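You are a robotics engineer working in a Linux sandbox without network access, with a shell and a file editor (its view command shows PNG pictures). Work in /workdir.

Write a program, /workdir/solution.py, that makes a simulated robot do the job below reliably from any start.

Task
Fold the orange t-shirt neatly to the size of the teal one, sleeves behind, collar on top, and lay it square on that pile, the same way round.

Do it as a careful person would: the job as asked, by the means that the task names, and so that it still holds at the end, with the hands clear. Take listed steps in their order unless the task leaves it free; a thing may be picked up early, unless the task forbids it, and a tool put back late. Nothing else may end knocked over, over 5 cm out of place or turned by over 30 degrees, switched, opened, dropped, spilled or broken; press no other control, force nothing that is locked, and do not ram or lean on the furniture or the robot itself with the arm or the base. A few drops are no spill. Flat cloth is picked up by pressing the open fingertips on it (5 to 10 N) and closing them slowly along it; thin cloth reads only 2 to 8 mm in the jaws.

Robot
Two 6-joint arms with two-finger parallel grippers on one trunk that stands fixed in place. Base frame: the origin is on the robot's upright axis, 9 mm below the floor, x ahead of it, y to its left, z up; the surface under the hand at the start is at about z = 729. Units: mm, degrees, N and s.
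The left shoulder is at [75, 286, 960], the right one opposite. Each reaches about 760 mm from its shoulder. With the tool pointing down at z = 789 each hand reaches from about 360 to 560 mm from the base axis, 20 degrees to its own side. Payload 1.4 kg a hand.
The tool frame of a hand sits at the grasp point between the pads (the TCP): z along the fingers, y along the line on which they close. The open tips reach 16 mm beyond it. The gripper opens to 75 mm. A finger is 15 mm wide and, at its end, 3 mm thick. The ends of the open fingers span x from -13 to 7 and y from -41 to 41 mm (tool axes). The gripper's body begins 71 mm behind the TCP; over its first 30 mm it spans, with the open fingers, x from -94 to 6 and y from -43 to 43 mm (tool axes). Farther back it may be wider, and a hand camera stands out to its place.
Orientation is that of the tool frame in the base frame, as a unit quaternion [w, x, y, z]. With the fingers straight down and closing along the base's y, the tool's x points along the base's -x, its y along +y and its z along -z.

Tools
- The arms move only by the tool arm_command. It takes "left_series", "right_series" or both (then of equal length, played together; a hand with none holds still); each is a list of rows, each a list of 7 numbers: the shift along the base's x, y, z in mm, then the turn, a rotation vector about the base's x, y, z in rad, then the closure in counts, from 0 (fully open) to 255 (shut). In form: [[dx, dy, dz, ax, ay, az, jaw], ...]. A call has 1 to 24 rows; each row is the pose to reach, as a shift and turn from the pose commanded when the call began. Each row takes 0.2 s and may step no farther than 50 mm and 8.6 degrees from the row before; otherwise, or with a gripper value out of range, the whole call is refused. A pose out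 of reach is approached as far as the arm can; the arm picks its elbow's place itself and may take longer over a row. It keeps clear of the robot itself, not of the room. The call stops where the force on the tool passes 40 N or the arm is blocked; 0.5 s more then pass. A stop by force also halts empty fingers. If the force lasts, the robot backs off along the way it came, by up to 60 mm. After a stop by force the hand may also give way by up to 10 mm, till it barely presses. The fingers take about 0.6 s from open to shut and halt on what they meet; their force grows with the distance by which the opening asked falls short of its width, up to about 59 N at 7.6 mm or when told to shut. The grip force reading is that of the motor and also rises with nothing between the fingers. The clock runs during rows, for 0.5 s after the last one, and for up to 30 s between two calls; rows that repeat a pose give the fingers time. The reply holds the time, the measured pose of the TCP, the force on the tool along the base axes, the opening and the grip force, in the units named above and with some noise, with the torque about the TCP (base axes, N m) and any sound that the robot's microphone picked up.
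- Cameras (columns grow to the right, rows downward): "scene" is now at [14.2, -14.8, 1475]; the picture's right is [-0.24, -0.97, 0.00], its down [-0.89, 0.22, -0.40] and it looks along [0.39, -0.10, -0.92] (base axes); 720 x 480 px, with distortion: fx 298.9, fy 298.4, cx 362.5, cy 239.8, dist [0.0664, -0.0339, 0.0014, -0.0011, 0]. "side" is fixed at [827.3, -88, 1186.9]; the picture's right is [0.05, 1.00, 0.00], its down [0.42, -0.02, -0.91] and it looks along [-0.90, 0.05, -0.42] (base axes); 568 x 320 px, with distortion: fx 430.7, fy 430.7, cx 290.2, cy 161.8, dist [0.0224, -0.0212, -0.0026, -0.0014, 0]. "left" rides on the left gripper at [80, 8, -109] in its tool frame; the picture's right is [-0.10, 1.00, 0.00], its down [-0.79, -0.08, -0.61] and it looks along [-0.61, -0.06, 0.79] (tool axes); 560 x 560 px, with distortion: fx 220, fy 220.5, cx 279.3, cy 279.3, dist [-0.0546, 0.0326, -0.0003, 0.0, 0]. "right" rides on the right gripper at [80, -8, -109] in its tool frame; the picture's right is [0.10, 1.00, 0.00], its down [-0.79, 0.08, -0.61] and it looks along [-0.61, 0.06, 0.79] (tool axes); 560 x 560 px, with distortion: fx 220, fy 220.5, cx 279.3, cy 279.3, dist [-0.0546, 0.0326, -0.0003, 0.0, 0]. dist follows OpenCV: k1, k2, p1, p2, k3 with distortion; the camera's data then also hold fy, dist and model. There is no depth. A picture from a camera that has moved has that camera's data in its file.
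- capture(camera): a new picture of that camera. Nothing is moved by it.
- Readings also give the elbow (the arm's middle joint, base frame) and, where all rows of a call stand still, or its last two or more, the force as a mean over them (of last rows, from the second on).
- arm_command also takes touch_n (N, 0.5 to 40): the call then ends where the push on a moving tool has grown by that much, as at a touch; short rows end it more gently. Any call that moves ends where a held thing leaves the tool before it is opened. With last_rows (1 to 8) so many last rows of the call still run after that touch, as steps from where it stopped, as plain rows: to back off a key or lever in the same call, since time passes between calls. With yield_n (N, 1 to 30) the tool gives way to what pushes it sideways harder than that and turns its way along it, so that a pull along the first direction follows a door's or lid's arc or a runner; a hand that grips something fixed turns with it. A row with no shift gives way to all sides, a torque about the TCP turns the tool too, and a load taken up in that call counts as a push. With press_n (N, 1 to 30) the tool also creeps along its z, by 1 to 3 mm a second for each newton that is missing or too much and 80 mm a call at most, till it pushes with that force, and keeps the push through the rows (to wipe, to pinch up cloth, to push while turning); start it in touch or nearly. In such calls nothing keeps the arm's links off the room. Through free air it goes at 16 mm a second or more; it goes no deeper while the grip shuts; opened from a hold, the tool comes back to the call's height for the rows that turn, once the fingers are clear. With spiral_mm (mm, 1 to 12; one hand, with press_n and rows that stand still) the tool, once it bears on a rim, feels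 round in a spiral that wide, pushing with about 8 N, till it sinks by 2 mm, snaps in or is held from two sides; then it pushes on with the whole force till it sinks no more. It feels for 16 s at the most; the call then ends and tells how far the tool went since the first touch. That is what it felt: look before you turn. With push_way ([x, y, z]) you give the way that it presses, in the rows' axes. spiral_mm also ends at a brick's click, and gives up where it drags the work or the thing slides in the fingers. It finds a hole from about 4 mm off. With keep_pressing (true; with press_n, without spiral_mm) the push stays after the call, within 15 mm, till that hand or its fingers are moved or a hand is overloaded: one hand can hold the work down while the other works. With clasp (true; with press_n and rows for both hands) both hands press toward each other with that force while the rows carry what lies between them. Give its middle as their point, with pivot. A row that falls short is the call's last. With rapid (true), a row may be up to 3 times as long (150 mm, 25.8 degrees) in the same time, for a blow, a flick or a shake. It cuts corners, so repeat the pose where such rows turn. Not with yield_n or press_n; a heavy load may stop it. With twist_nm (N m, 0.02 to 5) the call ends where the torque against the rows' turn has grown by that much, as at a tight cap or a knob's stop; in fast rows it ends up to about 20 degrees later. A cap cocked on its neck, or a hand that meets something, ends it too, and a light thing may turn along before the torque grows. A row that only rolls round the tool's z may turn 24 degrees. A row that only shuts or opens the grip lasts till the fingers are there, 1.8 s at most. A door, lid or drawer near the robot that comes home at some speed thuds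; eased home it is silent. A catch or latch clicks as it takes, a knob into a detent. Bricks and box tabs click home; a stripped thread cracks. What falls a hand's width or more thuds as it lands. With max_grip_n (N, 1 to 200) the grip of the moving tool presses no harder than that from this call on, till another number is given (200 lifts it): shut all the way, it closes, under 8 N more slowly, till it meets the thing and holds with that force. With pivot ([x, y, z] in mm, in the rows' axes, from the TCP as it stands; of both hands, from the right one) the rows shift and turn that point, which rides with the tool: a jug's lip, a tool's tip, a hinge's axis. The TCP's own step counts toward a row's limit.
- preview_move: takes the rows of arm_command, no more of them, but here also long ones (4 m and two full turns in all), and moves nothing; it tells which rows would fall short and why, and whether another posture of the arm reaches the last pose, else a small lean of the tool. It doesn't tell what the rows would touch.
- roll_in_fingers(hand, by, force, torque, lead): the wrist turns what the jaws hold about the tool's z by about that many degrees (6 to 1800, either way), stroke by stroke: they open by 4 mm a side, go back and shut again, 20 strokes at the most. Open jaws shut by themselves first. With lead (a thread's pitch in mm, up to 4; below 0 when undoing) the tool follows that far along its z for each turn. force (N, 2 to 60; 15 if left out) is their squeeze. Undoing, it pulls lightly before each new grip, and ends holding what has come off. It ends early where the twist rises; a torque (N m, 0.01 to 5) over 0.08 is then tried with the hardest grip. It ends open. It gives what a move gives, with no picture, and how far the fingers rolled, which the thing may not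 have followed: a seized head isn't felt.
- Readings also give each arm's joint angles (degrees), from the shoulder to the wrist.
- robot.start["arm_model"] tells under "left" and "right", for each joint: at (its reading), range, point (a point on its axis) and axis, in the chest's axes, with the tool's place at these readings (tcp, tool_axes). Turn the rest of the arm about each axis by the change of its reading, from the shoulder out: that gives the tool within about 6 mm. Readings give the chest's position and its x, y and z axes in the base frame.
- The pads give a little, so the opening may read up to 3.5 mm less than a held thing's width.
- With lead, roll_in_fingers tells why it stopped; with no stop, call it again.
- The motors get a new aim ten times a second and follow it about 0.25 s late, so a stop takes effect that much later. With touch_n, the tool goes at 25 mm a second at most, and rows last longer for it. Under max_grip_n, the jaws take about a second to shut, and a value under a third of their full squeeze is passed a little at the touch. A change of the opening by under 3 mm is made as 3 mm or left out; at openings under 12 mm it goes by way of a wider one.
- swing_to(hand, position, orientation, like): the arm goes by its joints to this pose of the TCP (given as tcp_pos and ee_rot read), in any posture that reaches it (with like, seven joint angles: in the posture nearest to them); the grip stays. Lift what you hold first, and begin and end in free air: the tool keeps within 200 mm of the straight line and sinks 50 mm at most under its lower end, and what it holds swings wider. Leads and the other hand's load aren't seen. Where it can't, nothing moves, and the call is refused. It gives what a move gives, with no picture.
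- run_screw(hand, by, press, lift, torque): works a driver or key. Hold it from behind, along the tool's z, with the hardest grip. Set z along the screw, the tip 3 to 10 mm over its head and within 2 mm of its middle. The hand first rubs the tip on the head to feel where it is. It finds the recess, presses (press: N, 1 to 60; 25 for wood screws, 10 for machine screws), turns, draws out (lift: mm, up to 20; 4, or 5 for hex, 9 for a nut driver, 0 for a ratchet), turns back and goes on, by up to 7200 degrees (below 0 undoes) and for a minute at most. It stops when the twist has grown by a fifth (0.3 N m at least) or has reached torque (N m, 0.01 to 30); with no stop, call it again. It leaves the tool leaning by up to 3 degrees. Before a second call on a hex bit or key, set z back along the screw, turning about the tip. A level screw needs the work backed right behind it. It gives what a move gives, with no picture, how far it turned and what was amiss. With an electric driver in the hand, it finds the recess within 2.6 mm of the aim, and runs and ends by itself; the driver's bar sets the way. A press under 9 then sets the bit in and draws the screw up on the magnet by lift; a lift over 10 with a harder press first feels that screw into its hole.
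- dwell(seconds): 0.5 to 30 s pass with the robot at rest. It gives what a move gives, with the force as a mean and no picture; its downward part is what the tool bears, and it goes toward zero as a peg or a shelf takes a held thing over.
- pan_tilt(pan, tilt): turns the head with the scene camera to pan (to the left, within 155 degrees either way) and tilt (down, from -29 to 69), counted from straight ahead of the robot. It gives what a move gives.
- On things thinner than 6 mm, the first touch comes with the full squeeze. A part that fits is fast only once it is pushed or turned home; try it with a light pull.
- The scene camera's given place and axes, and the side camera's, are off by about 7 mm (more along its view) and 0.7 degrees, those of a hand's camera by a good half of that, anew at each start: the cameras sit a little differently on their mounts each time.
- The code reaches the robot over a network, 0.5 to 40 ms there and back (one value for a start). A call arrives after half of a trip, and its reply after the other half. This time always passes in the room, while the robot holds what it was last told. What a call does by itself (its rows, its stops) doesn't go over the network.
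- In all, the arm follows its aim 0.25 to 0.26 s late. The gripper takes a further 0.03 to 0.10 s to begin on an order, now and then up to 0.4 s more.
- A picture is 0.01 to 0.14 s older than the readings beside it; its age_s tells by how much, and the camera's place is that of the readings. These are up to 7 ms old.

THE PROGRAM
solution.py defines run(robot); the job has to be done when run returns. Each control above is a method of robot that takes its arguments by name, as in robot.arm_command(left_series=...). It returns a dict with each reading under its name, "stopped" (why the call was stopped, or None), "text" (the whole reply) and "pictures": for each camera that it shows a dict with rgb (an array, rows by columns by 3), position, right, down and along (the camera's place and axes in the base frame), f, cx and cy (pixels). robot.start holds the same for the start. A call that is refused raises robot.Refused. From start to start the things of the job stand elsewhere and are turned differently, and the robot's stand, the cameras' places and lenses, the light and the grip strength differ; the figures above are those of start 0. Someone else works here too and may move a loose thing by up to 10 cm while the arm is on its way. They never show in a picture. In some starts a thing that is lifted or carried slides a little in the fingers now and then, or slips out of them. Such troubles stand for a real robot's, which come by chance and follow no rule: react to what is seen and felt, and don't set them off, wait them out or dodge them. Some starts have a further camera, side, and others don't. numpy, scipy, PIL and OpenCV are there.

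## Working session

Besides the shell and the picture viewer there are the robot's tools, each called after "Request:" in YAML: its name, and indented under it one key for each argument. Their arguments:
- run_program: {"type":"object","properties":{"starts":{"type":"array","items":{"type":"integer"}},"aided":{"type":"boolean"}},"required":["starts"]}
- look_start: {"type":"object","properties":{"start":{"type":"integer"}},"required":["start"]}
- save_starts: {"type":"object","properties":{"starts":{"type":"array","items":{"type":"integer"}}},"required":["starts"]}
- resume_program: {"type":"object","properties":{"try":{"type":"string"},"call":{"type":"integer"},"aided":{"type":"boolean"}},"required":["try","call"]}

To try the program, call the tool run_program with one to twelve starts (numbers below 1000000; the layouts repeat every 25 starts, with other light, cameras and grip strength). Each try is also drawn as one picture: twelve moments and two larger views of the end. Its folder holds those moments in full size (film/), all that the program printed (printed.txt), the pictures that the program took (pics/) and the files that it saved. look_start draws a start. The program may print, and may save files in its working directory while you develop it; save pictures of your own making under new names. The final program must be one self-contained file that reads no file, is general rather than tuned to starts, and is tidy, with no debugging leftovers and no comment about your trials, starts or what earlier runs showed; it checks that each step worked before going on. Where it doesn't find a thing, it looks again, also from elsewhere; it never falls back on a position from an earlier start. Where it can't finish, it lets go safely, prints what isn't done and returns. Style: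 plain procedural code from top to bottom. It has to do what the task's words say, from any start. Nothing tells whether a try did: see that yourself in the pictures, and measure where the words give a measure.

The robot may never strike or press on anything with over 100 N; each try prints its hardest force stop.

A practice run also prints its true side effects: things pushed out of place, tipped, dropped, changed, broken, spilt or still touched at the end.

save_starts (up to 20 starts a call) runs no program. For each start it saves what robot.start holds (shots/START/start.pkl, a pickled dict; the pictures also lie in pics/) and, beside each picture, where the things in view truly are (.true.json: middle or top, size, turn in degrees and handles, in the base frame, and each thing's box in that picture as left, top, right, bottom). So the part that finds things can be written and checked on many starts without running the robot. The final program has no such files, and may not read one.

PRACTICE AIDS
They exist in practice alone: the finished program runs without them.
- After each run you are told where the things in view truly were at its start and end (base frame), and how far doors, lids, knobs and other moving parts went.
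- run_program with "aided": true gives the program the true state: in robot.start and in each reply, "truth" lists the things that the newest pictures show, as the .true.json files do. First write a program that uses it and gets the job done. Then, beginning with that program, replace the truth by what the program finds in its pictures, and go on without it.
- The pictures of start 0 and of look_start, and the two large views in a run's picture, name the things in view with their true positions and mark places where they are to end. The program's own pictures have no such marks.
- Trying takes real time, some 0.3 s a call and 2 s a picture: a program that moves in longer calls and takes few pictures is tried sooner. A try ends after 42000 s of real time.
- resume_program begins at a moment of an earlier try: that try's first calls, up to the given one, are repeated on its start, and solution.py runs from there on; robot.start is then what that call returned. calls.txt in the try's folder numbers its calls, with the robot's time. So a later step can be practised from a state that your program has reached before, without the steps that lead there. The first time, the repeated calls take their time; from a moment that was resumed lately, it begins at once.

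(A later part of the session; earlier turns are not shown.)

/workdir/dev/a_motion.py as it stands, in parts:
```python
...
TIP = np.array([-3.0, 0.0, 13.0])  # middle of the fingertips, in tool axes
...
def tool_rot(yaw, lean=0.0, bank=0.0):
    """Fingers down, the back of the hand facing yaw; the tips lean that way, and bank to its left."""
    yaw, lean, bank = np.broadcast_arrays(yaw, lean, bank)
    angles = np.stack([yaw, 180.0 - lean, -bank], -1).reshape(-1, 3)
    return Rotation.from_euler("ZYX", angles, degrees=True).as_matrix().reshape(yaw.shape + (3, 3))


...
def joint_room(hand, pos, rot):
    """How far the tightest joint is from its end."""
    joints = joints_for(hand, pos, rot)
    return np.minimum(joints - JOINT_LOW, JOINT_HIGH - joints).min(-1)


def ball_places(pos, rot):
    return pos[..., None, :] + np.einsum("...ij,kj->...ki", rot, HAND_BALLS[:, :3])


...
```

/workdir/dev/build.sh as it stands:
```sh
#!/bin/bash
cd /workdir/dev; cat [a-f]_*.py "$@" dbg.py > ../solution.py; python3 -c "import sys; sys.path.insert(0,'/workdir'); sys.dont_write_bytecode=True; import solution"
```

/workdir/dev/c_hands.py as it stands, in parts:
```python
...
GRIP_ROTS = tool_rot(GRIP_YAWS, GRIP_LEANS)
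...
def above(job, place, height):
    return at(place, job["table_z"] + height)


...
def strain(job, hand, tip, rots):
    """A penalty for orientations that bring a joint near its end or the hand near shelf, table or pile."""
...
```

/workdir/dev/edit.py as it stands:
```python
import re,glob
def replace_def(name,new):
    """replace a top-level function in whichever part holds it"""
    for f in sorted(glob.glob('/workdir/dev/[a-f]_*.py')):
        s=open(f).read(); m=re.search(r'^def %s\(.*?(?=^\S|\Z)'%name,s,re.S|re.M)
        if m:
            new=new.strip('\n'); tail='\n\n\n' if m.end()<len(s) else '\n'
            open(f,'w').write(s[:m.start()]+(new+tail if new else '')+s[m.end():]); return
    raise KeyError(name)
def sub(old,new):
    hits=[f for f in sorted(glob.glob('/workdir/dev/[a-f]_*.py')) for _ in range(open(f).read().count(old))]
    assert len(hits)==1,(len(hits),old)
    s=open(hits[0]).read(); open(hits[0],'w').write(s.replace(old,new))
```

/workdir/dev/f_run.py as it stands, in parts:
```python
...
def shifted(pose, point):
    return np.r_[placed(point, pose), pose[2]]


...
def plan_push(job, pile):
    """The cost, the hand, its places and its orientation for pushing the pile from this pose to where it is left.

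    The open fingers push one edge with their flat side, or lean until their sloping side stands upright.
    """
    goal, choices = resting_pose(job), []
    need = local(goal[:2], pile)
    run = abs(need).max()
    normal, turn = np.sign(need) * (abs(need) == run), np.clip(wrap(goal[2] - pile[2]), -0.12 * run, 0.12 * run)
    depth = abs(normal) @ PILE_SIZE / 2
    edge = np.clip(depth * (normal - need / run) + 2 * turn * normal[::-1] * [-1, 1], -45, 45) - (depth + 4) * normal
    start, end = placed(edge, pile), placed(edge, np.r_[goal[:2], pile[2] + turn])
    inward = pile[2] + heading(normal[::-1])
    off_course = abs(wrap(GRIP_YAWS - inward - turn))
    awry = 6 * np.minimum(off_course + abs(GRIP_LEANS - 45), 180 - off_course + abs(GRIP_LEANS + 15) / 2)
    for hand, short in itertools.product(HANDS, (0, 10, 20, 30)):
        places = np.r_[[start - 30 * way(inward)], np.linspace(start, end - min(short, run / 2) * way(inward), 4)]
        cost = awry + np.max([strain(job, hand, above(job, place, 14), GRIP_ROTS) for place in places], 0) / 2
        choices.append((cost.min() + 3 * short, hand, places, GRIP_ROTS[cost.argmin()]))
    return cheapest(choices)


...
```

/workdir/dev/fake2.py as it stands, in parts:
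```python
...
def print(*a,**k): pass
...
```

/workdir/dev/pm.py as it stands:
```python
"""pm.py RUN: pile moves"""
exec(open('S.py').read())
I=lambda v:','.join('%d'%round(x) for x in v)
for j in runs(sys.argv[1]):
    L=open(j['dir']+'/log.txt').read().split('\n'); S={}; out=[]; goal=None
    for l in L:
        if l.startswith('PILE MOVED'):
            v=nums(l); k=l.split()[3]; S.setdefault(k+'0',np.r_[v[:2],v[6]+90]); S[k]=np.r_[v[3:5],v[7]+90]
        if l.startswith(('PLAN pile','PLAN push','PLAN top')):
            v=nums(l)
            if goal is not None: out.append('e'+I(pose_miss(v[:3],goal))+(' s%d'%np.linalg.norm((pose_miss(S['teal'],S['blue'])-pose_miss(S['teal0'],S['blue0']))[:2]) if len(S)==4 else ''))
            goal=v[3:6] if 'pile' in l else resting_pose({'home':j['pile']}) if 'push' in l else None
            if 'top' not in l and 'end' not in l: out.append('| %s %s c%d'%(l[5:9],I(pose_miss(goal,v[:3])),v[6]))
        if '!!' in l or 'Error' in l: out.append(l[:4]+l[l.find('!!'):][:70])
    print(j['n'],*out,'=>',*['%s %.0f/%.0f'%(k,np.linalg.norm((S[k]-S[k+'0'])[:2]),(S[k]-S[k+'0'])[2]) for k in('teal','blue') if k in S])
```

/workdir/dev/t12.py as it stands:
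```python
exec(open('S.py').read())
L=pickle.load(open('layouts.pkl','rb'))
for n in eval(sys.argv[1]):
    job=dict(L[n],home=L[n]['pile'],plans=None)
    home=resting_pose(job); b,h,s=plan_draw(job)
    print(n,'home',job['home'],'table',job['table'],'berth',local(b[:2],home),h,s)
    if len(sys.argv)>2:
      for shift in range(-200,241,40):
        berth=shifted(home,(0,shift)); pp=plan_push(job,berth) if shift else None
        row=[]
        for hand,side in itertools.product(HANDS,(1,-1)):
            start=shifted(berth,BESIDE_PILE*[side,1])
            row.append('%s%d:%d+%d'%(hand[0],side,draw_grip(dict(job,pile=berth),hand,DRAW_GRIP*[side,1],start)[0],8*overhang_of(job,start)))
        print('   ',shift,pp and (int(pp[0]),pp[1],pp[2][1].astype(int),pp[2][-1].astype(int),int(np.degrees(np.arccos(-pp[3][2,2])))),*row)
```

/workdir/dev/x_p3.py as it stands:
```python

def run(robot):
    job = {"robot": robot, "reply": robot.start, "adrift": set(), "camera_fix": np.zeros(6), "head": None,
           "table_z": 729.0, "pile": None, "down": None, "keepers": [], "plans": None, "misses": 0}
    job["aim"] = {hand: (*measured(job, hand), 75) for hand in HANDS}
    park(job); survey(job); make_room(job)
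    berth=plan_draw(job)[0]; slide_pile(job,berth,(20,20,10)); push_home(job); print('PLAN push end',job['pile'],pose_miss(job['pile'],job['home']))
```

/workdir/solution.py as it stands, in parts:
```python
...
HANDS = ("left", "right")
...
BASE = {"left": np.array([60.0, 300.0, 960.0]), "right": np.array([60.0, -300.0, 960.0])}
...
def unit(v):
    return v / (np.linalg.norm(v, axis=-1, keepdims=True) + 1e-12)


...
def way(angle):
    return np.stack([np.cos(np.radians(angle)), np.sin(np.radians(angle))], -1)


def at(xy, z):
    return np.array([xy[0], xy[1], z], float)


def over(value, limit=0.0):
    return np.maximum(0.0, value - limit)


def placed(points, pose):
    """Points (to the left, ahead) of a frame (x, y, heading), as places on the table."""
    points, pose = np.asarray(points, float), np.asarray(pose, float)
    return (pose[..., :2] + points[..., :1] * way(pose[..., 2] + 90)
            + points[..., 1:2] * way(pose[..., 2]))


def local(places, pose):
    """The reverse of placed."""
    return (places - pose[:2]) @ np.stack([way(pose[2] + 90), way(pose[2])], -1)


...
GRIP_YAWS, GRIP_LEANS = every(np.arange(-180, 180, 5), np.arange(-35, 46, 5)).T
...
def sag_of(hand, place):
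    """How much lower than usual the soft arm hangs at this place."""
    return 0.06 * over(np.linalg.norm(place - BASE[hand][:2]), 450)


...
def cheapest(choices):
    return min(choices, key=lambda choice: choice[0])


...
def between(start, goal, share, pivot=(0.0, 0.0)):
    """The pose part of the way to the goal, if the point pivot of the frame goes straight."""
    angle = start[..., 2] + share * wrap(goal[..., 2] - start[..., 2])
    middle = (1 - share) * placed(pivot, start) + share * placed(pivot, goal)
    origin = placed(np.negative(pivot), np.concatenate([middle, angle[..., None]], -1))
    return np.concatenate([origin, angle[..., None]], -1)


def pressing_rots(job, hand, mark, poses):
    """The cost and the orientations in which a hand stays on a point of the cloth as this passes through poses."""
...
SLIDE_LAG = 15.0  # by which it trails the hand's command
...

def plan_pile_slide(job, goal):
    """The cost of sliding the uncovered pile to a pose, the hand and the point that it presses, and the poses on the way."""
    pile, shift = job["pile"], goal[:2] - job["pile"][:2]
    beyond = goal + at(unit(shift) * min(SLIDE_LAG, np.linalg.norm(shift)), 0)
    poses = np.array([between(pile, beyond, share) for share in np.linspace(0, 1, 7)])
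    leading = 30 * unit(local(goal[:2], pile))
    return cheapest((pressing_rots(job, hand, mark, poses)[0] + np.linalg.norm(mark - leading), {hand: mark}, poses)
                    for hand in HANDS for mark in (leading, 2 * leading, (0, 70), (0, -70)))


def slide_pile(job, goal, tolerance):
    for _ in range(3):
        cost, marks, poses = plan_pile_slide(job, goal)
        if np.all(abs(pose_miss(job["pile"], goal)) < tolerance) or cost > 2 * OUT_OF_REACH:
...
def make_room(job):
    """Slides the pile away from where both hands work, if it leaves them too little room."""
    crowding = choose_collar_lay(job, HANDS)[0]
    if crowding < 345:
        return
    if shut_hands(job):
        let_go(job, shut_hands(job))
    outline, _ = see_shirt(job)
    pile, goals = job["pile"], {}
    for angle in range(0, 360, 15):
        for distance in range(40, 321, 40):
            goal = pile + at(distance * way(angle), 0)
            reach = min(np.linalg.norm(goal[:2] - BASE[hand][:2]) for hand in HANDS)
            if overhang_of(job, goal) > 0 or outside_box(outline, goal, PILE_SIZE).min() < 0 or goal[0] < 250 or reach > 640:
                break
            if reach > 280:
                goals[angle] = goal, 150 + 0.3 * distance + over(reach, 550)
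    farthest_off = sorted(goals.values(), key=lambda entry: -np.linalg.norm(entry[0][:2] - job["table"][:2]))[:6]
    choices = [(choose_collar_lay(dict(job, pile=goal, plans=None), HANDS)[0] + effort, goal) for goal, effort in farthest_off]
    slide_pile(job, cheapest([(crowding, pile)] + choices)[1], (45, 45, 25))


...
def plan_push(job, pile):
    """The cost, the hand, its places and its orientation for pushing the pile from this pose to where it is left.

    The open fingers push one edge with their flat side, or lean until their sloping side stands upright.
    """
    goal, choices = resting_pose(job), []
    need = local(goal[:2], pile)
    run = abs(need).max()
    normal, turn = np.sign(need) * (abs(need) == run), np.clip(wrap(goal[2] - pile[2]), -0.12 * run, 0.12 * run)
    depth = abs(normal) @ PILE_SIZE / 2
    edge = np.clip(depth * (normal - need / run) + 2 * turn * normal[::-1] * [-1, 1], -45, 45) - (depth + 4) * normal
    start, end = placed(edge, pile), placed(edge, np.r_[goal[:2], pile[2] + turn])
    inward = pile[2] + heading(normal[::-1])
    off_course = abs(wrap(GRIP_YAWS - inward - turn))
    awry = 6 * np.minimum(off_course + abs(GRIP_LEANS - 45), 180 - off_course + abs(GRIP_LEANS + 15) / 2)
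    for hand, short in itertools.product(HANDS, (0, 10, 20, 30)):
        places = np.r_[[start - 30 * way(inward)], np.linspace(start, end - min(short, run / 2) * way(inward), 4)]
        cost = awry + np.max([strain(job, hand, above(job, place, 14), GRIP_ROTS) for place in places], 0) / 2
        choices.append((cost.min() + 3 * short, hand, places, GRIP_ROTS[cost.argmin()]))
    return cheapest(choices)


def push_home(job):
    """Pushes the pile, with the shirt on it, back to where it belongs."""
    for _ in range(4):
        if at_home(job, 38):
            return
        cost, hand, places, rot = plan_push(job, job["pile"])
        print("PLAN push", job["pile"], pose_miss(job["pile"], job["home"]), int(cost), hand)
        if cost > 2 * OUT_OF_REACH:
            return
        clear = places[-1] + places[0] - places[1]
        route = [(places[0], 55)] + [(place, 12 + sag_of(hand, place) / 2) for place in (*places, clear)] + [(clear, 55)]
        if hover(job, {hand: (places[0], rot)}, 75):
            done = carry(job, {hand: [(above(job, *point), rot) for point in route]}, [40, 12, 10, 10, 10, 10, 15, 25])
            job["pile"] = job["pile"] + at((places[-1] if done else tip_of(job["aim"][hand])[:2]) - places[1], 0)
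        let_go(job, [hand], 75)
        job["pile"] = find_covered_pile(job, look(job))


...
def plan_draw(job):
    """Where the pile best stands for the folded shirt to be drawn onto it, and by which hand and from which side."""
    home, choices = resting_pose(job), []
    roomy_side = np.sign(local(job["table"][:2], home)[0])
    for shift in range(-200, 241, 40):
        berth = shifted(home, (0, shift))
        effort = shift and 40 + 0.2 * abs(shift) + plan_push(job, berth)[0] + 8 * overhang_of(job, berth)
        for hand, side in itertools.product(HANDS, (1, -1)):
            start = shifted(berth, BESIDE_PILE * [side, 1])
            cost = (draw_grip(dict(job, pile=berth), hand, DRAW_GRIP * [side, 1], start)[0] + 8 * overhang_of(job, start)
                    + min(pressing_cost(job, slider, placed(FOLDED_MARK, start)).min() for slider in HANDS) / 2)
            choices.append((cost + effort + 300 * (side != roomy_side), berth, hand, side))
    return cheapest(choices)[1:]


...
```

```bash
cd /workdir/dev && python3 - <<'E'
from edit import *
sub("            if reach > 280:\n","            if 280 < reach < 610:\n")
replace_def('plan_pile_slide','''
def plan_pile_slide(job, goal):
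    """The cost of sliding the uncovered pile to a pose, the hand and the point that it presses, and the poses on the way."""
    pile, shift = job["pile"], goal[:2] - job["pile"][:2]
    beyond = goal + at(unit(shift) * min(SLIDE_LAG, np.linalg.norm(shift)), 0)
    poses = np.array([between(pile, beyond, share) for share in np.linspace(0, 1, 7)])
    leading, choices = 30 * unit(local(goal[:2], pile)), []
    for hand, mark in itertools.product(HANDS, (leading, 2 * leading, (leading[0], -30), (0, 70), (0, -70))):
        reach = np.linalg.norm(placed(mark, poses) - BASE[hand][:2], axis=-1).max()
        cost = pressing_rots(job, hand, mark, poses)[0] + np.linalg.norm(mark - leading) + 2 * over(reach, 620)
        choices.append((cost, {hand: mark}, poses))
    return cheapest(choices)
''')
E
./build.sh x_res.py x_p3.py; python3 t8.py "[16,19,20,12]"; grep -n "GRIP_LEANS - 45" ../solution.py | wc -l
```

```text
16
   PLAN pile [678.3 -25.9  20.2] [490.6 -95.   20.2] 36 {'right': array([  0., -60.])}
   PLAN push [490.6 -95.   20.2] [   0. -200.    0.] 91 right
19
   PLAN pile [715.3 158.6  33.5] [581.9  70.4  33.5] 64 {'left': (0, -70)}
   PLAN push [581.9  70.4  33.5] [  -0. -160.    0.] 117 left
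20
   PLAN pile [658.1  77.9  35. ] [575.3 387.   35. ] 15 {'left': array([28.2, 10.3])}
   PLAN pile [575.3 387.   35. ] [494.3 -36.9  35. ] 7 {'left': array([-20.9, -21.5])}
   PLAN push [494.3 -36.9  35. ] [  -0. -200.    0.] 90 left
12
   PLAN pile [470.6 -74.8 -22.6] [ 350.6 -282.7  -22.6] 0 {'right': array([-29.8,  -3.8])}
   PLAN pile [ 350.6 -282.7  -22.6] [470.6 -74.8 -22.6] 0 {'right': array([29.8,  3.8])}
1
```

```bash
cd /workdir/dev && cat > t14.py <<'E'
exec(open('S.py').read())
L=pickle.load(open('layouts.pkl','rb'))
job=dict(L[16],home=L[16]['pile'],plans=None); job['pile']=shifted(job['home'],(0,-200))
c,h,pl,rot=plan_push(job,job['pile']); print(c,pl,np.degrees(np.arccos(-rot[2,2])))
for lean in (35,40,45):
    R=tool_rot(20,lean); print(lean,[(int(strain(job,h,above(job,p,14),R)),int(joint_room(h,above(job,p,14)-R@TIP,R))) for p in pl],(ball_places(above(job,pl[0],14)-R@TIP,R)[:,2]-job['table_z']))
E
python3 t14.py
```

```text
91.19999999999993 [[ 352.2 -145.9]
 [ 380.3 -135.5]
 [ 442.9 -112.5]
 [ 505.5  -89.5]
 [ 568.   -66.5]] 30.000000000000018
35 [(0, 16), (0, 23), (0, 40), (73, 60), (73, 53)] [ 31.1  68.4 117.8 150.6 187.4  66.3  87.6]
40 [(0, 12), (0, 19), (0, 35), (317, 54), (317, 59)] [ 29.7  66.1 115.4 146.1 180.5  54.1  79.4]
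45 [(0, 8), (0, 15), (0, 31), (568, 49), (568, 61)] [ 28.1  63.5 112.3 140.6 172.4  41.6  70.6]
```

```bash
cd /workdir/dev && python3 - <<'E'
from edit import *
sub("np.max([strain(job, hand, above(job, place, 14), GRIP_ROTS) for place in places], 0) / 2","np.max([strain(dict(job, pile=goal), hand, above(job, place, 14), GRIP_ROTS) for place in places], 0) / 2")
E
./build.sh x_res.py x_p3.py; python3 t14.py | head -1;  python3 t12.py "[16,19,20,1,8,9,13,24,17]" | sed 's/home.*berth//'
```

```text
1.1999999999999318 [[ 352.2 -145.9]
16  [   0. -200.] right 1
19  [  -0. -160.] left 1
20  [  -0. -200.] right 1
1  [ 0. 80.] right 1
8  [  0. 160.] right 1
9  [  0. 120.] right 1
13  [-0. 80.] right 1
24  [ 0. 80.] right 1
17  [ 0. 80.] right 1
```

Request:
run_program:
  starts: [376,383,388,391,392,394,395,369,370]
  aided: true

```text
start 376: the program ran to its end; ended at 67 s after 49 calls; force stops 0; side effects: none; picture: runs/067_start376/film.png
truly, at the start (base frame, mm): orange t-shirt middle [417.0, 59.0, 755.0], its own corners (two of the hem, then the upper outer ends) [[392.0, 86.0, 727.0], [403.0, 39.0, 727.0], [379.0, -24.0, 726.0], [488.0, 123.0, 726.0]], the middle of its top edge [470.0, 20.0, 727.0], 21% lying open; folded teal t-shirt middle [266.0, -283.0, 756.0], turned -121.0 degrees; folded blue t-shirt middle [271.0, -276.0, 735.0], turned -123.0 degrees
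truly, at the end (base frame, mm): orange t-shirt middle [417.0, 59.0, 755.0], its own corners (two of the hem, then the upper outer ends) [[392.0, 86.0, 727.0], [403.0, 39.0, 727.0], [379.0, -24.0, 726.0], [488.0, 123.0, 726.0]], the middle of its top edge [470.0, 20.0, 727.0], 21% lying open; folded teal t-shirt middle [300.0, -283.0, 756.0], turned -120.0 degrees; folded blue t-shirt middle [309.0, -278.0, 735.0], turned -121.0 degrees

start 383: the program ran to its end; ended at 67 s after 47 calls; force stops 0; side effects: none; picture: runs/067_start383/film.png
truly, at the start (base frame, mm): orange t-shirt middle [364.0, -25.0, 749.0], its own corners (two of the hem, then the upper outer ends) [[332.0, -7.0, 720.0], [356.0, -48.0, 720.0], [352.0, -115.0, 720.0], [413.0, 57.0, 720.0]], the middle of its top edge [426.0, -46.0, 720.0], 20% lying open; folded teal t-shirt middle [150.0, -403.0, 750.0], turned -121.0 degrees; folded blue t-shirt middle [155.0, -396.0, 729.0], turned -123.0 degrees
truly, at the end (base frame, mm): orange t-shirt middle [364.0, -25.0, 749.0], its own corners (two of the hem, then the upper outer ends) [[332.0, -7.0, 720.0], [356.0, -48.0, 720.0], [352.0, -115.0, 720.0], [413.0, 57.0, 720.0]], the middle of its top edge [426.0, -46.0, 720.0], 20% lying open; folded teal t-shirt middle [182.0, -410.0, 750.0], turned -118.0 degrees; folded blue t-shirt middle [191.0, -405.0, 729.0], turned -120.0 degrees

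start 388: the program ran to its end; ended at 92 s after 65 calls; force stops 1, the hardest at 40 N; side effects: none; picture: runs/067_start388/film.png
truly, at the start (base frame, mm): orange t-shirt middle [502.0, 3.0, 759.0], its own corners (two of the hem, then the upper outer ends) [[478.0, 32.0, 730.0], [486.0, -15.0, 730.0], [458.0, -77.0, 730.0], [576.0, 63.0, 730.0]], the middle of its top edge [552.0, -39.0, 730.0], 21% lying open; folded teal t-shirt middle [207.0, -337.0, 760.0], turned -104.0 degrees; folded blue t-shirt middle [203.0, -335.0, 738.0], turned -106.0 degrees
truly, at the end (base frame, mm): orange t-shirt middle [502.0, 3.0, 759.0], its own corners (two of the hem, then the upper outer ends) [[478.0, 32.0, 730.0], [486.0, -15.0, 730.0], [458.0, -77.0, 730.0], [576.0, 63.0, 730.0]], the middle of its top edge [552.0, -39.0, 730.0], 21% lying open; folded teal t-shirt middle [246.0, -354.0, 760.0], turned -97.0 degrees; folded blue t-shirt middle [246.0, -351.0, 738.0], turned -100.0 degrees

start 391: the program ran to its end; ended at 105 s after 72 calls; force stops 4, the hardest at 47 N; side effects: guest pile was pushed out of place; picture: runs/067_start391/film.png
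truly, at the start (base frame, mm): orange t-shirt middle [381.0, 139.0, 746.0], its own corners (two of the hem, then the upper outer ends) [[349.0, 122.0, 718.0], [396.0, 119.0, 718.0], [451.0, 79.0, 717.0], [338.0, 224.0, 717.0]], the middle of its top edge [433.0, 179.0, 718.0], 21% lying open
truly, at the end (base frame, mm): orange t-shirt middle [381.0, 139.0, 746.0], its own corners (two of the hem, then the upper outer ends) [[349.0, 122.0, 718.0], [396.0, 119.0, 718.0], [451.0, 79.0, 717.0], [338.0, 224.0, 717.0]], the middle of its top edge [433.0, 179.0, 718.0], 21% lying open

start 392: the program ran to its end; ended at 67 s after 50 calls; force stops 0; side effects: none; picture: runs/067_start392/film.png
truly, at the start (base frame, mm): orange t-shirt middle [589.0, 38.0, 755.0], its own corners (two of the hem, then the upper outer ends) [[559.0, 58.0, 726.0], [580.0, 16.0, 726.0], [571.0, -51.0, 726.0], [643.0, 117.0, 726.0]], the middle of its top edge [649.0, 13.0, 726.0], 21% lying open; folded teal t-shirt middle [313.0, -201.0, 756.0], turned -160.0 degrees; folded blue t-shirt middle [318.0, -193.0, 735.0], turned -163.0 degrees
truly, at the end (base frame, mm): orange t-shirt middle [589.0, 38.0, 755.0], its own corners (two of the hem, then the upper outer ends) [[559.0, 58.0, 726.0], [580.0, 16.0, 726.0], [571.0, -51.0, 726.0], [643.0, 117.0, 726.0]], the middle of its top edge [649.0, 13.0, 726.0], 21% lying open; folded teal t-shirt middle [318.0, -203.0, 756.0], turned -152.0 degrees; folded blue t-shirt middle [320.0, -204.0, 735.0], turned -153.0 degrees

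start 394: the program ran to its end; ended at 92 s after 52 calls; force stops 0; side effects: none; picture: runs/067_start394/film.png
truly, at the start (base frame, mm): orange t-shirt middle [437.0, 367.0, 744.0], its own corners (two of the hem, then the upper outer ends) [[419.0, 335.0, 715.0], [460.0, 359.0, 715.0], [527.0, 356.0, 715.0], [354.0, 415.0, 715.0]], the middle of its top edge [458.0, 429.0, 715.0], 21% lying open
truly, at the end (base frame, mm): orange t-shirt middle [437.0, 367.0, 744.0], its own corners (two of the hem, then the upper outer ends) [[419.0, 335.0, 715.0], [460.0, 359.0, 715.0], [527.0, 356.0, 715.0], [354.0, 415.0, 715.0]], the middle of its top edge [458.0, 429.0, 715.0], 21% lying open

start 395: the program ran to its end; ended at 174 s after 89 calls; force stops 4, the hardest at 43 N; side effects: guest pile was pushed out of place; picture: runs/067_start395/film.png
truly, at the start (base frame, mm): orange t-shirt middle [311.0, 167.0, 756.0], its own corners (two of the hem, then the upper outer ends) [[299.0, 132.0, 727.0], [335.0, 162.0, 727.0], [403.0, 169.0, 727.0], [222.0, 201.0, 727.0]], the middle of its top edge [322.0, 231.0, 727.0], 21% lying open; folded teal t-shirt middle [661.0, 78.0, 757.0], turned -55.0 degrees; folded blue t-shirt middle [657.0, 78.0, 736.0], turned -58.0 degrees
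truly, at the end (base frame, mm): orange t-shirt middle [311.0, 167.0, 756.0], its own corners (two of the hem, then the upper outer ends) [[299.0, 132.0, 727.0], [335.0, 162.0, 727.0], [403.0, 169.0, 727.0], [222.0, 201.0, 727.0]], the middle of its top edge [322.0, 231.0, 727.0], 21% lying open

start 369: the program ran to its end; ended at 90 s after 51 calls; force stops 0; side effects: none; picture: runs/067_start369/film.png
truly, at the start (base frame, mm): orange t-shirt middle [437.0, 367.0, 754.0], its own corners (two of the hem, then the upper outer ends) [[419.0, 335.0, 725.0], [460.0, 359.0, 725.0], [527.0, 356.0, 725.0], [354.0, 415.0, 725.0]], the middle of its top edge [458.0, 429.0, 725.0], 21% lying open
truly, at the end (base frame, mm): orange t-shirt middle [437.0, 367.0, 754.0], its own corners (two of the hem, then the upper outer ends) [[419.0, 335.0, 725.0], [460.0, 359.0, 725.0], [527.0, 356.0, 725.0], [354.0, 415.0, 725.0]], the middle of its top edge [458.0, 429.0, 725.0], 21% lying open

start 370: the program ran to its end; ended at 127 s after 63 calls; force stops 0; side effects: none; picture: runs/067_start370/film.png
truly, at the start (base frame, mm): orange t-shirt middle [311.0, 167.0, 747.0], its own corners (two of the hem, then the upper outer ends) [[299.0, 132.0, 718.0], [335.0, 162.0, 718.0], [403.0, 169.0, 718.0], [222.0, 201.0, 718.0]], the middle of its top edge [322.0, 231.0, 718.0], 21% lying open; folded teal t-shirt middle [661.0, 78.0, 748.0], turned -55.0 degrees; folded blue t-shirt middle [657.0, 78.0, 727.0], turned -58.0 degrees
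truly, at the end (base frame, mm): orange t-shirt middle [311.0, 167.0, 747.0], its own corners (two of the hem, then the upper outer ends) [[299.0, 132.0, 718.0], [335.0, 162.0, 718.0], [403.0, 169.0, 718.0], [222.0, 201.0, 718.0]], the middle of its top edge [322.0, 231.0, 718.0], 21% lying open
```

```bash
cd /workdir/dev && python3 pm.py 067
```

```text
369 | pile 0,-160,0 c58 e10,6,8 s1 | push -31,151,-8 c8 e7,-8,4 s11 => teal 10/4 blue 20/4
370 | pile 262,184,0 c32 e-76,-23,-3 s2 | pile 77,20,3 c19 e-11,4,3 s2 | pile -234,-321,-3 c15 e2,19,1 s0 | push -3,101,-1 c0 e2,-11,4 s3 => teal 11/4 blue 9/4
376 | pile 15,106,0 c0 e-1,-7,1 s0 | push 2,-73,-1 c15 e2,3,0 s4 => teal 34/1 blue 38/2
383 | pile 15,186,0 c32 e-4,-10,-2 s0 | push -1,-150,2 c33 e-5,5,3 s4 => teal 33/3 blue 37/3
388 | pile 6,109,0 c0 e-1,-5,-1 s0 | push 0,-75,1 c12 #42 !! stopped in row 9 (right hand): the force on the tool passed its lim e-1,73,-1 s0 | push 0,-73,1 c12 e-13,12,7 s4 | push 14,-11,-7 c11 e-13,12,7 s4 | push 14,-11,-7 c10 e-13,12,7 s4 => teal 43/7 blue 46/6
391 | pile 0,-160,0 c41 e-9,-2,-1 s1 | push 13,161,1 c0 #46 !! stopped in row 13 (right hand): the force on the tool passed its li e-9,-160,-1 s1 | push 13,160,1 c0 #53 !! stopped in row 12 (right hand): the force on the tool passed its li e-9,-164,-2 s1 | push 15,163,2 c0 #60 !! stopped in row 11 (right hand): the force on the tool passed its li e-9,-160,-1 s1 | push 13,159,1 c0 #67 !! stopped in row 11 (right hand): the force on the tool passed its li e-9,-163,-2 s1 => teal 163/-1 blue 163/-1
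392 | pile 0,120,0 c0 e-3,-3,0 s1 | push 4,-117,0 c1 e6,4,7 s9 => teal 5/8 blue 11/10
394 | pile 0,-160,0 c56 e5,6,3 s2 | push -13,154,-3 c9 e-2,-14,2 s11 => teal 15/2 blue 26/1
395 | pile 262,184,0 c34 e-76,-22,-3 s1 | pile 77,19,3 c21 e-57,8,-10 s2 | pile 55,-18,10 c18 e4,2,-5 s2 | pile -297,-362,5 c11 e-2,17,2 s3 | push -4,183,-2 c1 #63 !! stopped in row 15 (right hand): the force on the tool passed its li e-3,-180,1 s3 | push 0,180,-1 c1 #70 !! stopped in row 15 (right hand): the force on the tool passed its li e-3,-180,1 s3 | push -1,180,-1 c1 #77 !! stopped in row 16 (right hand): the force on the tool passed its li e-4,-172,-1 s1 | push 6,172,1 c1 #84 !! stopped in row 14 (right hand): the force on the tool passed its li e-4,-173,0 s1 => teal 175/-1 blue 174/-1
```

```bash
cd /workdir/dev && grep -h -B2 -A1 "^#46 " ../runs/067_start391/log.txt | cut -c1-420; grep -h -B1 -A1 "^#42 " ../runs/067_start388/log.txt | cut -c1-420;  grep -h "^#63 " ../runs/067_start395/log.txt | cut -c1-420; cat dbg.py x_res.py
```

```text
PLAN push [535.18 -89.44  19.  ] [  -9.39 -161.54   -1.14] 0 right
#45 t61.0 arm_c n10 | r [ 390 -152  863] F[-1 -1  2] w75.0
#46 t64.7 arm_c n24 | r [ 393 -151  738] F[1 2 2] w75.0 !! stopped in row 13 (right hand): the force on the tool passed its limit at 46 N (the readings are from after the stop); the commanded pose is now the measured one
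#47 t65.4 arm_c n1 | r [ 394 -151  739] F[2 1 2] w75.0
#41 t53.5 arm_c n8 | r [ 459 -386  878] F[-5  1 -1] w75.1
#42 t56.1 arm_c n23 | r [ 457 -385  751] F[-1  1  0] w75.1 !! stopped in row 9 (right hand): the force on the tool passed its limit at 40 N (the readings are from after the stop); the commanded pose is now the measured one
#43 t56.8 arm_c n1 | r [ 457 -385  751] F[-1  0  0] w75.1
#63 t131.6 arm_c n24 | r [ 404 -104  748] F[1 0 1] w75.0 !! stopped in row 15 (right hand): the force on the tool passed its limit at 41 N (the readings are from after the stop); the commanded pose is now the measured one

import time as _time
class _Spy:
    def __init__(s,r): s.r=r; s.start=r.start; s.Refused=r.Refused; s.truth={t['name']:t for t in r.start.get('truth') or []}; s.n=0
    def __getattr__(s,name):
        def call(**k):
            t=_time.time(); s.n+=1; r=getattr(s.r,name)(**k)
            for x in r.get('truth') or []:
                o=s.truth.get(x['name']); s.truth[x['name']]=x
                if o and 'folded' in x['name'] and np.linalg.norm(np.subtract(o['centre'],x['centre']))>3: print('PILE MOVED',x['name'],o['centre'],x['centre'],o['yaw'],x['yaw'])
            if name=='capture':
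                o=s.truth.get('orange t-shirt'); print('#%d capture'%s.n,k['camera'],(o['own_corners'],o['neck'],o['lies_open'],o['top_z']) if o else '')
            elif 'left_tcp_pos' in r:
                hs=[h for h in HANDS if h+'_series' in k or k.get('hand')==h]
                extra=[l[:230] for l in r['text'].split('\n') if not l.startswith(('left_','right_','chest','head','clock','left joints','right joints','stops so far'))]
                print('#%d t%.1f %s n%d'%(s.n,r['clock'],name[:5],len(k.get(hs[0]+'_series',[])) if hs else 0),*['| %s %s F%s w%.1f'%(h[0],np.round(r[h+'_tcp_pos']).astype(int),np.round(r[h+'_wrist_force']).astype(int),r[h+'_grip_width']) for h in hs],*(['!!']+extra if extra else []))
            return r
        return call
def _wrap(name,show):
    f=globals()[name]
    def g(*a,**k):
        if show is None: print('>>',name)
        r=f(*a,**k)
        if show: print('<<',name,show(a,r))
        return r
    globals()[name]=g
for _n in ['take_off_pile','draw_nearer','set_down','lay_open','lay_side','fold_first_side','fold_second_side','fold_in_half','slide','draw_onto_pile','pat_down','push_home','make_room']:
    if _n in globals(): _wrap(_n,None)
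_wrap('pinch',lambda a,r:' '.join(['%s %s yaw%.0f lean%.0f'%(h[0],p.round(),heading(R[:,1])-90,np.degrees(np.arcsin(-R[2,0]))) for h,(p,R) in a[1].items()]+[str(r)]))
_wrap('lift_taut',lambda a,r:r and round(r))
_wrap('lower_grips',lambda a,r:'HEM' if r[1] else 'low%d'%len(r[0]) if r[0] else 'None'); _wrap('corner_grips',lambda a,r:bool(r)); _wrap('fold_and_stack',lambda a,r:r)
_wrap('survey',lambda a,r:'\nSURVEY %s %s %s %s'%tuple(a[0][k] for k in('table_z','pile','table','camera_fix')))
_wrap('lay_collar',lambda a,r:r)
_wrap('lies_neatly',lambda a,r:(closeup(a[0],a[0]['pile'],'T','left' if a[0]['pile'][1]>0 else 'right'),r)[1])
_run=run
def run(robot):
    import sys, traceback
    np.set_printoptions(precision=2,suppress=True,linewidth=200)
    out=sys.stdout; sys.stdout=open('log.txt','w',buffering=1)
    try: _run(_Spy(robot))
    except Exception:
        traceback.print_exc(file=sys.stdout); print(traceback.format_exc()[-200:],file=out)
    finally: sys.stdout.close(); sys.stdout=out

def resume(robot):
    job = {"robot": robot, "reply": robot.start, "adrift": set(HANDS), "head": (0,60), "keepers": [], "misses": 0, "plans": None, "down": None}
    job.update({k:np.array(v) if isinstance(v,list) else v for k,v in SAVED.items()})
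    job["aim"] = {hand: (*measured(job, hand), 0 if robot.start[hand+'_grip_width']<15 else 32) for hand in HANDS}
    print('None', job["table_z"], job["pile"], job["table"], job["camera_fix"])
    return job

def snap(job,*cams):
    for c in cams:
        try: job['robot'].capture(camera=c)
        except job['robot'].Refused: pass

def closeup(job,pose,name,hand='right',height=PILE_HEIGHT+15):
    target=above(job,pose[:2],height); best=[]
    for up,off in itertools.product((290,250,220),(0,40,80)):
        eye=target+up*UP+at(off*unit(np.array([430,BASE[hand][1]])-pose[:2]),0)
        pos=eye-GRIP_ROTS@np.array([80,SIDE[hand]*8,-109.])
        c=strain(job,hand,pos+GRIP_ROTS@TIP,GRIP_ROTS)+abs(GRIP_LEANS+25)+abs(250-up)/6+off/3+.1*abs(wrap(GRIP_YAWS-heading(pose[:2]-BASE[hand][:2])))+5*over(GRIP_LEANS,-5)
        best.append((c.min(),pos[c.argmin()],GRIP_ROTS[c.argmin()]))
    best=cheapest(best)
    travel(job,{hand:(best[1],best[2],75)}); snap(job,hand); print('CLOSE',name,pose,height); park(job)
    print('TRUTH',{k:{a:b for a,b in t.items() if a not in('name','box')} for k,t in job['robot'].truth.items() if 'shirt' in k})

def seq(job,*n,cams=('scene',)):
    for c in cams: snap(job,c); print('SEQ',*n)
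```

```bash
cd /workdir/dev && for r in 066_start369 066_start394 066_start391 066_start366 067_start369 067_start394 067_start370; do echo $r $(grep SURVEY ../runs/$r/log.txt | cut -c1-14); grep -h -A3 "^PLAN push \[" ../runs/$r/log.txt | tail -2| cut -c1-90; done; ls ../runs/067_start391/film; python3 -c "
import cv2; im=cv2.imread('/workdir/runs/067_start391/film.png'); print(im.shape)"
```

```text
066_start369 SURVEY 722.890
PILE MOVED folded blue t-shirt [551.0, 47.0, 734.0] [596.0, 69.0, 734.0] -60.0 -62.0
PILE MOVED folded teal t-shirt [552.0, 47.0, 755.0] [656.0, 99.0, 755.0] -58.0 -60.0
066_start394 SURVEY 712.665
PILE MOVED folded blue t-shirt [573.0, 73.0, 724.0] [643.0, 112.0, 724.0] -53.0 -55.0
PILE MOVED folded teal t-shirt [573.0, 75.0, 745.0] [666.0, 133.0, 745.0] -50.0 -53.0
066_start391 SURVEY 717.002
PILE MOVED folded blue t-shirt [530.0, -78.0, 726.0] [642.0, -33.0, 726.0] -76.0 -71.0
PILE MOVED folded teal t-shirt [537.0, -84.0, 747.0] [657.0, -34.0, 747.0] -73.0 -70.0
066_start366 SURVEY 710.689
PILE MOVED folded blue t-shirt [530.0, -79.0, 721.0] [646.0, -41.0, 721.0] -73.0 -72.0
PILE MOVED folded teal t-shirt [536.0, -84.0, 742.0] [652.0, -45.0, 742.0] -71.0 -69.0
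067_start369 SURVEY 722.877
PILE MOVED folded blue t-shirt [578.0, 78.0, 734.0] [672.0, 135.0, 734.0] -52.0 -55.0
PILE MOVED folded teal t-shirt [578.0, 80.0, 755.0] [676.0, 142.0, 755.0] -49.0 -52.0
067_start394 SURVEY 712.874
PILE MOVED folded blue t-shirt [580.0, 74.0, 724.0] [663.0, 127.0, 724.0] -57.0 -57.0
PILE MOVED folded teal t-shirt [580.0, 76.0, 745.0] [667.0, 132.0, 745.0] -54.0 -52.0
067_start370 SURVEY 716.476
PILE MOVED folded blue t-shirt [573.0, 20.0, 727.0] [650.0, 72.0, 727.0] -58.0 -54.0
PILE MOVED folded teal t-shirt [576.0, 20.0, 748.0] [651.0, 73.0, 748.0] -55.0 -51.0
00_0s.png
01_10s.png
02_19s.png
03_26s.png
04_30s.png
05_37s.png
06_52s.png
07_65s.png
08_76s.png
09_88s.png
10_99s.png
11_105s.png
(1000, 1280, 3)
```

```bash
cd /workdir/dev && python3 - <<'E'
from edit import *
sub("np.minimum(off_course + abs(GRIP_LEANS - 45), 180 - off_course + abs(GRIP_LEANS + 15) / 2)","np.minimum(off_course + abs(GRIP_LEANS - 40), 180 - off_course + abs(GRIP_LEANS + 5))")
sub("(place, 12 + sag_of(hand, place) / 2)","(place, 15)")
E
./build.sh x_res.py x_p3.py; grep -c "GRIP_LEANS - 40" ../solution.py
```

```text
1
```

Request:
run_program:
  starts: [388,391,394,395,369,366,344]
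  aided: true

```text
start 388: the program ran to its end; ended at 74 s after 53 calls; force stops 0; side effects: none; picture: runs/068_start388/film.png
truly, at the start (base frame, mm): orange t-shirt middle [502.0, 3.0, 759.0], its own corners (two of the hem, then the upper outer ends) [[478.0, 32.0, 730.0], [486.0, -15.0, 730.0], [458.0, -77.0, 730.0], [576.0, 63.0, 730.0]], the middle of its top edge [552.0, -39.0, 730.0], 21% lying open; folded teal t-shirt middle [207.0, -337.0, 760.0], turned -104.0 degrees; folded blue t-shirt middle [203.0, -335.0, 738.0], turned -106.0 degrees
truly, at the end (base frame, mm): orange t-shirt middle [502.0, 3.0, 759.0], its own corners (two of the hem, then the upper outer ends) [[478.0, 32.0, 730.0], [486.0, -15.0, 730.0], [458.0, -77.0, 730.0], [576.0, 63.0, 730.0]], the middle of its top edge [552.0, -39.0, 730.0], 21% lying open; folded teal t-shirt middle [239.0, -347.0, 760.0], turned -91.0 degrees; folded blue t-shirt middle [243.0, -346.0, 738.0], turned -94.0 degrees

start 391: the program ran to its end; ended at 74 s after 51 calls; force stops 0; side effects: none; picture: runs/068_start391/film.png
truly, at the start (base frame, mm): orange t-shirt middle [381.0, 139.0, 746.0], its own corners (two of the hem, then the upper outer ends) [[349.0, 122.0, 718.0], [396.0, 119.0, 718.0], [451.0, 79.0, 717.0], [338.0, 224.0, 717.0]], the middle of its top edge [433.0, 179.0, 718.0], 21% lying open
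truly, at the end (base frame, mm): orange t-shirt middle [381.0, 139.0, 746.0], its own corners (two of the hem, then the upper outer ends) [[349.0, 122.0, 718.0], [396.0, 119.0, 718.0], [451.0, 79.0, 717.0], [338.0, 224.0, 717.0]], the middle of its top edge [433.0, 179.0, 718.0], 21% lying open

start 394: the program ran to its end; ended at 91 s after 52 calls; force stops 0; side effects: none; picture: runs/068_start394/film.png
truly, at the start (base frame, mm): orange t-shirt middle [437.0, 367.0, 744.0], its own corners (two of the hem, then the upper outer ends) [[419.0, 335.0, 715.0], [460.0, 359.0, 715.0], [527.0, 356.0, 715.0], [354.0, 415.0, 715.0]], the middle of its top edge [458.0, 429.0, 715.0], 21% lying open
truly, at the end (base frame, mm): orange t-shirt middle [437.0, 367.0, 744.0], its own corners (two of the hem, then the upper outer ends) [[419.0, 335.0, 715.0], [460.0, 359.0, 715.0], [527.0, 356.0, 715.0], [354.0, 415.0, 715.0]], the middle of its top edge [458.0, 429.0, 715.0], 21% lying open

start 395: the program ran to its end; ended at 122 s after 63 calls; force stops 0; side effects: none; picture: runs/068_start395/film.png
truly, at the start (base frame, mm): orange t-shirt middle [311.0, 167.0, 756.0], its own corners (two of the hem, then the upper outer ends) [[299.0, 132.0, 727.0], [335.0, 162.0, 727.0], [403.0, 169.0, 727.0], [222.0, 201.0, 727.0]], the middle of its top edge [322.0, 231.0, 727.0], 21% lying open; folded teal t-shirt middle [661.0, 78.0, 757.0], turned -55.0 degrees; folded blue t-shirt middle [657.0, 78.0, 736.0], turned -58.0 degrees
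truly, at the end (base frame, mm): orange t-shirt middle [306.0, 158.0, 754.0], its own corners (two of the hem, then the upper outer ends) [[294.0, 129.0, 727.0], [333.0, 156.0, 727.0], [392.0, 136.0, 727.0], [222.0, 201.0, 727.0]], the middle of its top edge [322.0, 231.0, 727.0], 21% lying open

start 369: the program ran to its end; ended at 91 s after 51 calls; force stops 0; side effects: none; picture: runs/068_start369/film.png
truly, at the start (base frame, mm): orange t-shirt middle [437.0, 367.0, 754.0], its own corners (two of the hem, then the upper outer ends) [[419.0, 335.0, 725.0], [460.0, 359.0, 725.0], [527.0, 356.0, 725.0], [354.0, 415.0, 725.0]], the middle of its top edge [458.0, 429.0, 725.0], 21% lying open
truly, at the end (base frame, mm): orange t-shirt middle [437.0, 367.0, 754.0], its own corners (two of the hem, then the upper outer ends) [[419.0, 335.0, 725.0], [460.0, 359.0, 725.0], [527.0, 356.0, 725.0], [354.0, 415.0, 725.0]], the middle of its top edge [458.0, 429.0, 725.0], 21% lying open

start 366: the program ran to its end; ended at 75 s after 52 calls; force stops 0; side effects: none; picture: runs/068_start366/film.png
truly, at the start (base frame, mm): orange t-shirt middle [381.0, 139.0, 741.0], its own corners (two of the hem, then the upper outer ends) [[349.0, 122.0, 713.0], [396.0, 119.0, 713.0], [451.0, 79.0, 712.0], [338.0, 224.0, 712.0]], the middle of its top edge [433.0, 179.0, 713.0], 21% lying open
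truly, at the end (base frame, mm): orange t-shirt middle [381.0, 139.0, 741.0], its own corners (two of the hem, then the upper outer ends) [[349.0, 122.0, 713.0], [396.0, 119.0, 713.0], [451.0, 79.0, 712.0], [338.0, 224.0, 712.0]], the middle of its top edge [433.0, 179.0, 713.0], 21% lying open

start 344: the program ran to its end; ended at 118 s after 62 calls; force stops 0; side effects: none; picture: runs/068_start344/film.png
truly, at the start (base frame, mm): orange t-shirt middle [437.0, 367.0, 741.0], its own corners (two of the hem, then the upper outer ends) [[419.0, 335.0, 713.0], [460.0, 359.0, 713.0], [527.0, 356.0, 712.0], [354.0, 415.0, 712.0]], the middle of its top edge [458.0, 429.0, 713.0], 21% lying open
truly, at the end (base frame, mm): orange t-shirt middle [437.0, 367.0, 741.0], its own corners (two of the hem, then the upper outer ends) [[419.0, 335.0, 713.0], [460.0, 359.0, 713.0], [527.0, 356.0, 712.0], [354.0, 415.0, 712.0]], the middle of its top edge [458.0, 429.0, 713.0], 21% lying open
```

```bash
cd /workdir/dev && python3 pm.py 068
```

```text
344 | pile 0,-160,0 c64 e-1,159,0 | pile 0,-159,0 c64 e13,22,5 s3 | pile -11,-23,-5 c10 e0,3,10 s2 | push -27,154,-10 c8 e-6,-8,0 s22 => teal 9/0 blue 30/1
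366 | pile 0,-160,0 c44 e-9,-1,0 s1 | push 9,161,0 c0 e1,-7,2 s11 => teal 6/2 blue 18/4
369 | pile 0,-200,0 c58 e9,7,8 s1 | push -35,190,-8 c9 e1,-11,3 s30 => teal 11/2 blue 42/3
388 | pile 6,149,0 c0 e0,-4,-2 s0 | push -4,-116,2 c12 e-21,11,11 s7 | push 23,-7,-11 c5 e-9,1,13 s8 => teal 34/13 blue 41/12
391 | pile 0,-160,0 c42 e-9,0,-1 s1 | push 11,160,1 c0 e-2,-7,2 s25 => teal 6/2 blue 32/3
394 | pile 0,-160,0 c56 e6,7,4 s2 | push -16,152,-4 c8 e-2,-15,2 s16 => teal 16/2 blue 33/1
395 | pile 300,111,0 c13 e-5,12,4 s3 | pile -274,-340,-4 c7 e24,48,1 s0 | pile -24,-48,-1 c1 e-9,1,-4 s1 | push 21,198,4 c1 e-25,-10,-10 s5 => teal 28/-10 blue 22/-10
```

```bash
cd /workdir/dev && python3 - <<'E'
from edit import *
sub("abs(GRIP_LEANS - 40)","abs(GRIP_LEANS - 45)")
sub("40 + 0.2 * abs(shift)","40 + max(0.2 * shift, -0.8 * shift)")
E
./build.sh x_res.py x_p3.py; grep -c "GRIP_LEANS - 45" ../solution.py;  python3 t12.py "[16,19,20,15,4,14,12,21]" | sed 's/home.*berth//'; grep -h -A6 "^PLAN pile" ../runs/068_start344/log.txt | head -8 | cut -c1-200
```

```text
1
16  [   0. -200.] right 1
19  [ -0. -80.] left 1
20  [0. 0.] left 1
15  [0. 0.] right 1
4  [0. 0.] right 1
14  [0. 0.] right 1
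12  [0. 0.] left 1
21  [0. 0.] right 1
PLAN pile [715.43 159.11  33.61] [582.08  70.81  33.51] 64 {'left': (0, -70)}
>> slide
#41 t59.3 arm_c n11 | l [650 116 858] F[ 4 -2  0] w74.9
#42 t65.3 arm_c n24 | l [498  36 729] F[ 4 -1  1] w74.9
#43 t68.7 arm_c n14 | l [505  27 890] F[ 8 -4  1] w74.9
#44 t71.4 arm_c n10 | l [188 541 996] F[0 0 1] w74.9 | r [ 186 -539  990] F[ 0  0 -2] w74.9
#45 capture scene ([[419.0, 335.0, 713.0], [460.0, 359.0, 713.0], [527.0, 356.0, 712.0], [354.0, 415.0, 712.0]], [458.0, 429.0, 713.0], 0.21, 813.0)
PLAN pile [715.31 157.93  33.34] [582.08  70.81  33.51] 64 {'left': (0, -70)}
```

Request:
run_program:
  starts: [391,394,395,369,366,344]
  aided: true

```text
start 391: the program ran to its end; ended at 73 s after 51 calls; force stops 0; side effects: none; picture: runs/069_start391/film.png
truly, at the start (base frame, mm): orange t-shirt middle [381.0, 139.0, 746.0], its own corners (two of the hem, then the upper outer ends) [[349.0, 122.0, 718.0], [396.0, 119.0, 718.0], [451.0, 79.0, 717.0], [338.0, 224.0, 717.0]], the middle of its top edge [433.0, 179.0, 718.0], 21% lying open
truly, at the end (base frame, mm): orange t-shirt middle [381.0, 139.0, 746.0], its own corners (two of the hem, then the upper outer ends) [[349.0, 122.0, 718.0], [396.0, 119.0, 718.0], [451.0, 79.0, 717.0], [338.0, 224.0, 717.0]], the middle of its top edge [433.0, 179.0, 718.0], 21% lying open

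start 394: the program ran to its end; ended at 101 s after 56 calls; force stops 0; side effects: none; picture: runs/069_start394/film.png
truly, at the start (base frame, mm): orange t-shirt middle [437.0, 367.0, 744.0], its own corners (two of the hem, then the upper outer ends) [[419.0, 335.0, 715.0], [460.0, 359.0, 715.0], [527.0, 356.0, 715.0], [354.0, 415.0, 715.0]], the middle of its top edge [458.0, 429.0, 715.0], 21% lying open
truly, at the end (base frame, mm): orange t-shirt middle [437.0, 367.0, 744.0], its own corners (two of the hem, then the upper outer ends) [[419.0, 335.0, 715.0], [460.0, 359.0, 715.0], [527.0, 356.0, 715.0], [354.0, 415.0, 715.0]], the middle of its top edge [458.0, 429.0, 715.0], 21% lying open

start 395: the program ran to its end; ended at 106 s after 56 calls; force stops 0; side effects: none; picture: runs/069_start395/film.png
truly, at the start (base frame, mm): orange t-shirt middle [311.0, 167.0, 756.0], its own corners (two of the hem, then the upper outer ends) [[299.0, 132.0, 727.0], [335.0, 162.0, 727.0], [403.0, 169.0, 727.0], [222.0, 201.0, 727.0]], the middle of its top edge [322.0, 231.0, 727.0], 21% lying open; folded teal t-shirt middle [661.0, 78.0, 757.0], turned -55.0 degrees; folded blue t-shirt middle [657.0, 78.0, 736.0], turned -58.0 degrees
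truly, at the end (base frame, mm): orange t-shirt middle [311.0, 167.0, 756.0], its own corners (two of the hem, then the upper outer ends) [[299.0, 132.0, 727.0], [335.0, 162.0, 727.0], [403.0, 169.0, 727.0], [222.0, 201.0, 727.0]], the middle of its top edge [322.0, 231.0, 727.0], 21% lying open

start 369: the program ran to its end; ended at 84 s after 50 calls; force stops 0; side effects: none; picture: runs/069_start369/film.png
truly, at the start (base frame, mm): orange t-shirt middle [437.0, 367.0, 754.0], its own corners (two of the hem, then the upper outer ends) [[419.0, 335.0, 725.0], [460.0, 359.0, 725.0], [527.0, 356.0, 725.0], [354.0, 415.0, 725.0]], the middle of its top edge [458.0, 429.0, 725.0], 21% lying open
truly, at the end (base frame, mm): orange t-shirt middle [437.0, 367.0, 754.0], its own corners (two of the hem, then the upper outer ends) [[419.0, 335.0, 725.0], [460.0, 359.0, 725.0], [527.0, 356.0, 725.0], [354.0, 415.0, 725.0]], the middle of its top edge [458.0, 429.0, 725.0], 21% lying open

start 366: the program ran to its end; ended at 76 s after 52 calls; force stops 0; side effects: none; picture: runs/069_start366/film.png
truly, at the start (base frame, mm): orange t-shirt middle [381.0, 139.0, 741.0], its own corners (two of the hem, then the upper outer ends) [[349.0, 122.0, 713.0], [396.0, 119.0, 713.0], [451.0, 79.0, 712.0], [338.0, 224.0, 712.0]], the middle of its top edge [433.0, 179.0, 713.0], 21% lying open
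truly, at the end (base frame, mm): orange t-shirt middle [381.0, 139.0, 741.0], its own corners (two of the hem, then the upper outer ends) [[349.0, 122.0, 713.0], [396.0, 119.0, 713.0], [451.0, 79.0, 712.0], [338.0, 224.0, 712.0]], the middle of its top edge [433.0, 179.0, 713.0], 21% lying open

start 344: the program ran to its end; ended at 83 s after 51 calls; force stops 0; side effects: none; picture: runs/069_start344/film.png
truly, at the start (base frame, mm): orange t-shirt middle [437.0, 367.0, 741.0], its own corners (two of the hem, then the upper outer ends) [[419.0, 335.0, 713.0], [460.0, 359.0, 713.0], [527.0, 356.0, 712.0], [354.0, 415.0, 712.0]], the middle of its top edge [458.0, 429.0, 713.0], 21% lying open
truly, at the end (base frame, mm): orange t-shirt middle [437.0, 367.0, 741.0], its own corners (two of the hem, then the upper outer ends) [[419.0, 335.0, 713.0], [460.0, 359.0, 713.0], [527.0, 356.0, 712.0], [354.0, 415.0, 712.0]], the middle of its top edge [458.0, 429.0, 713.0], 21% lying open
```

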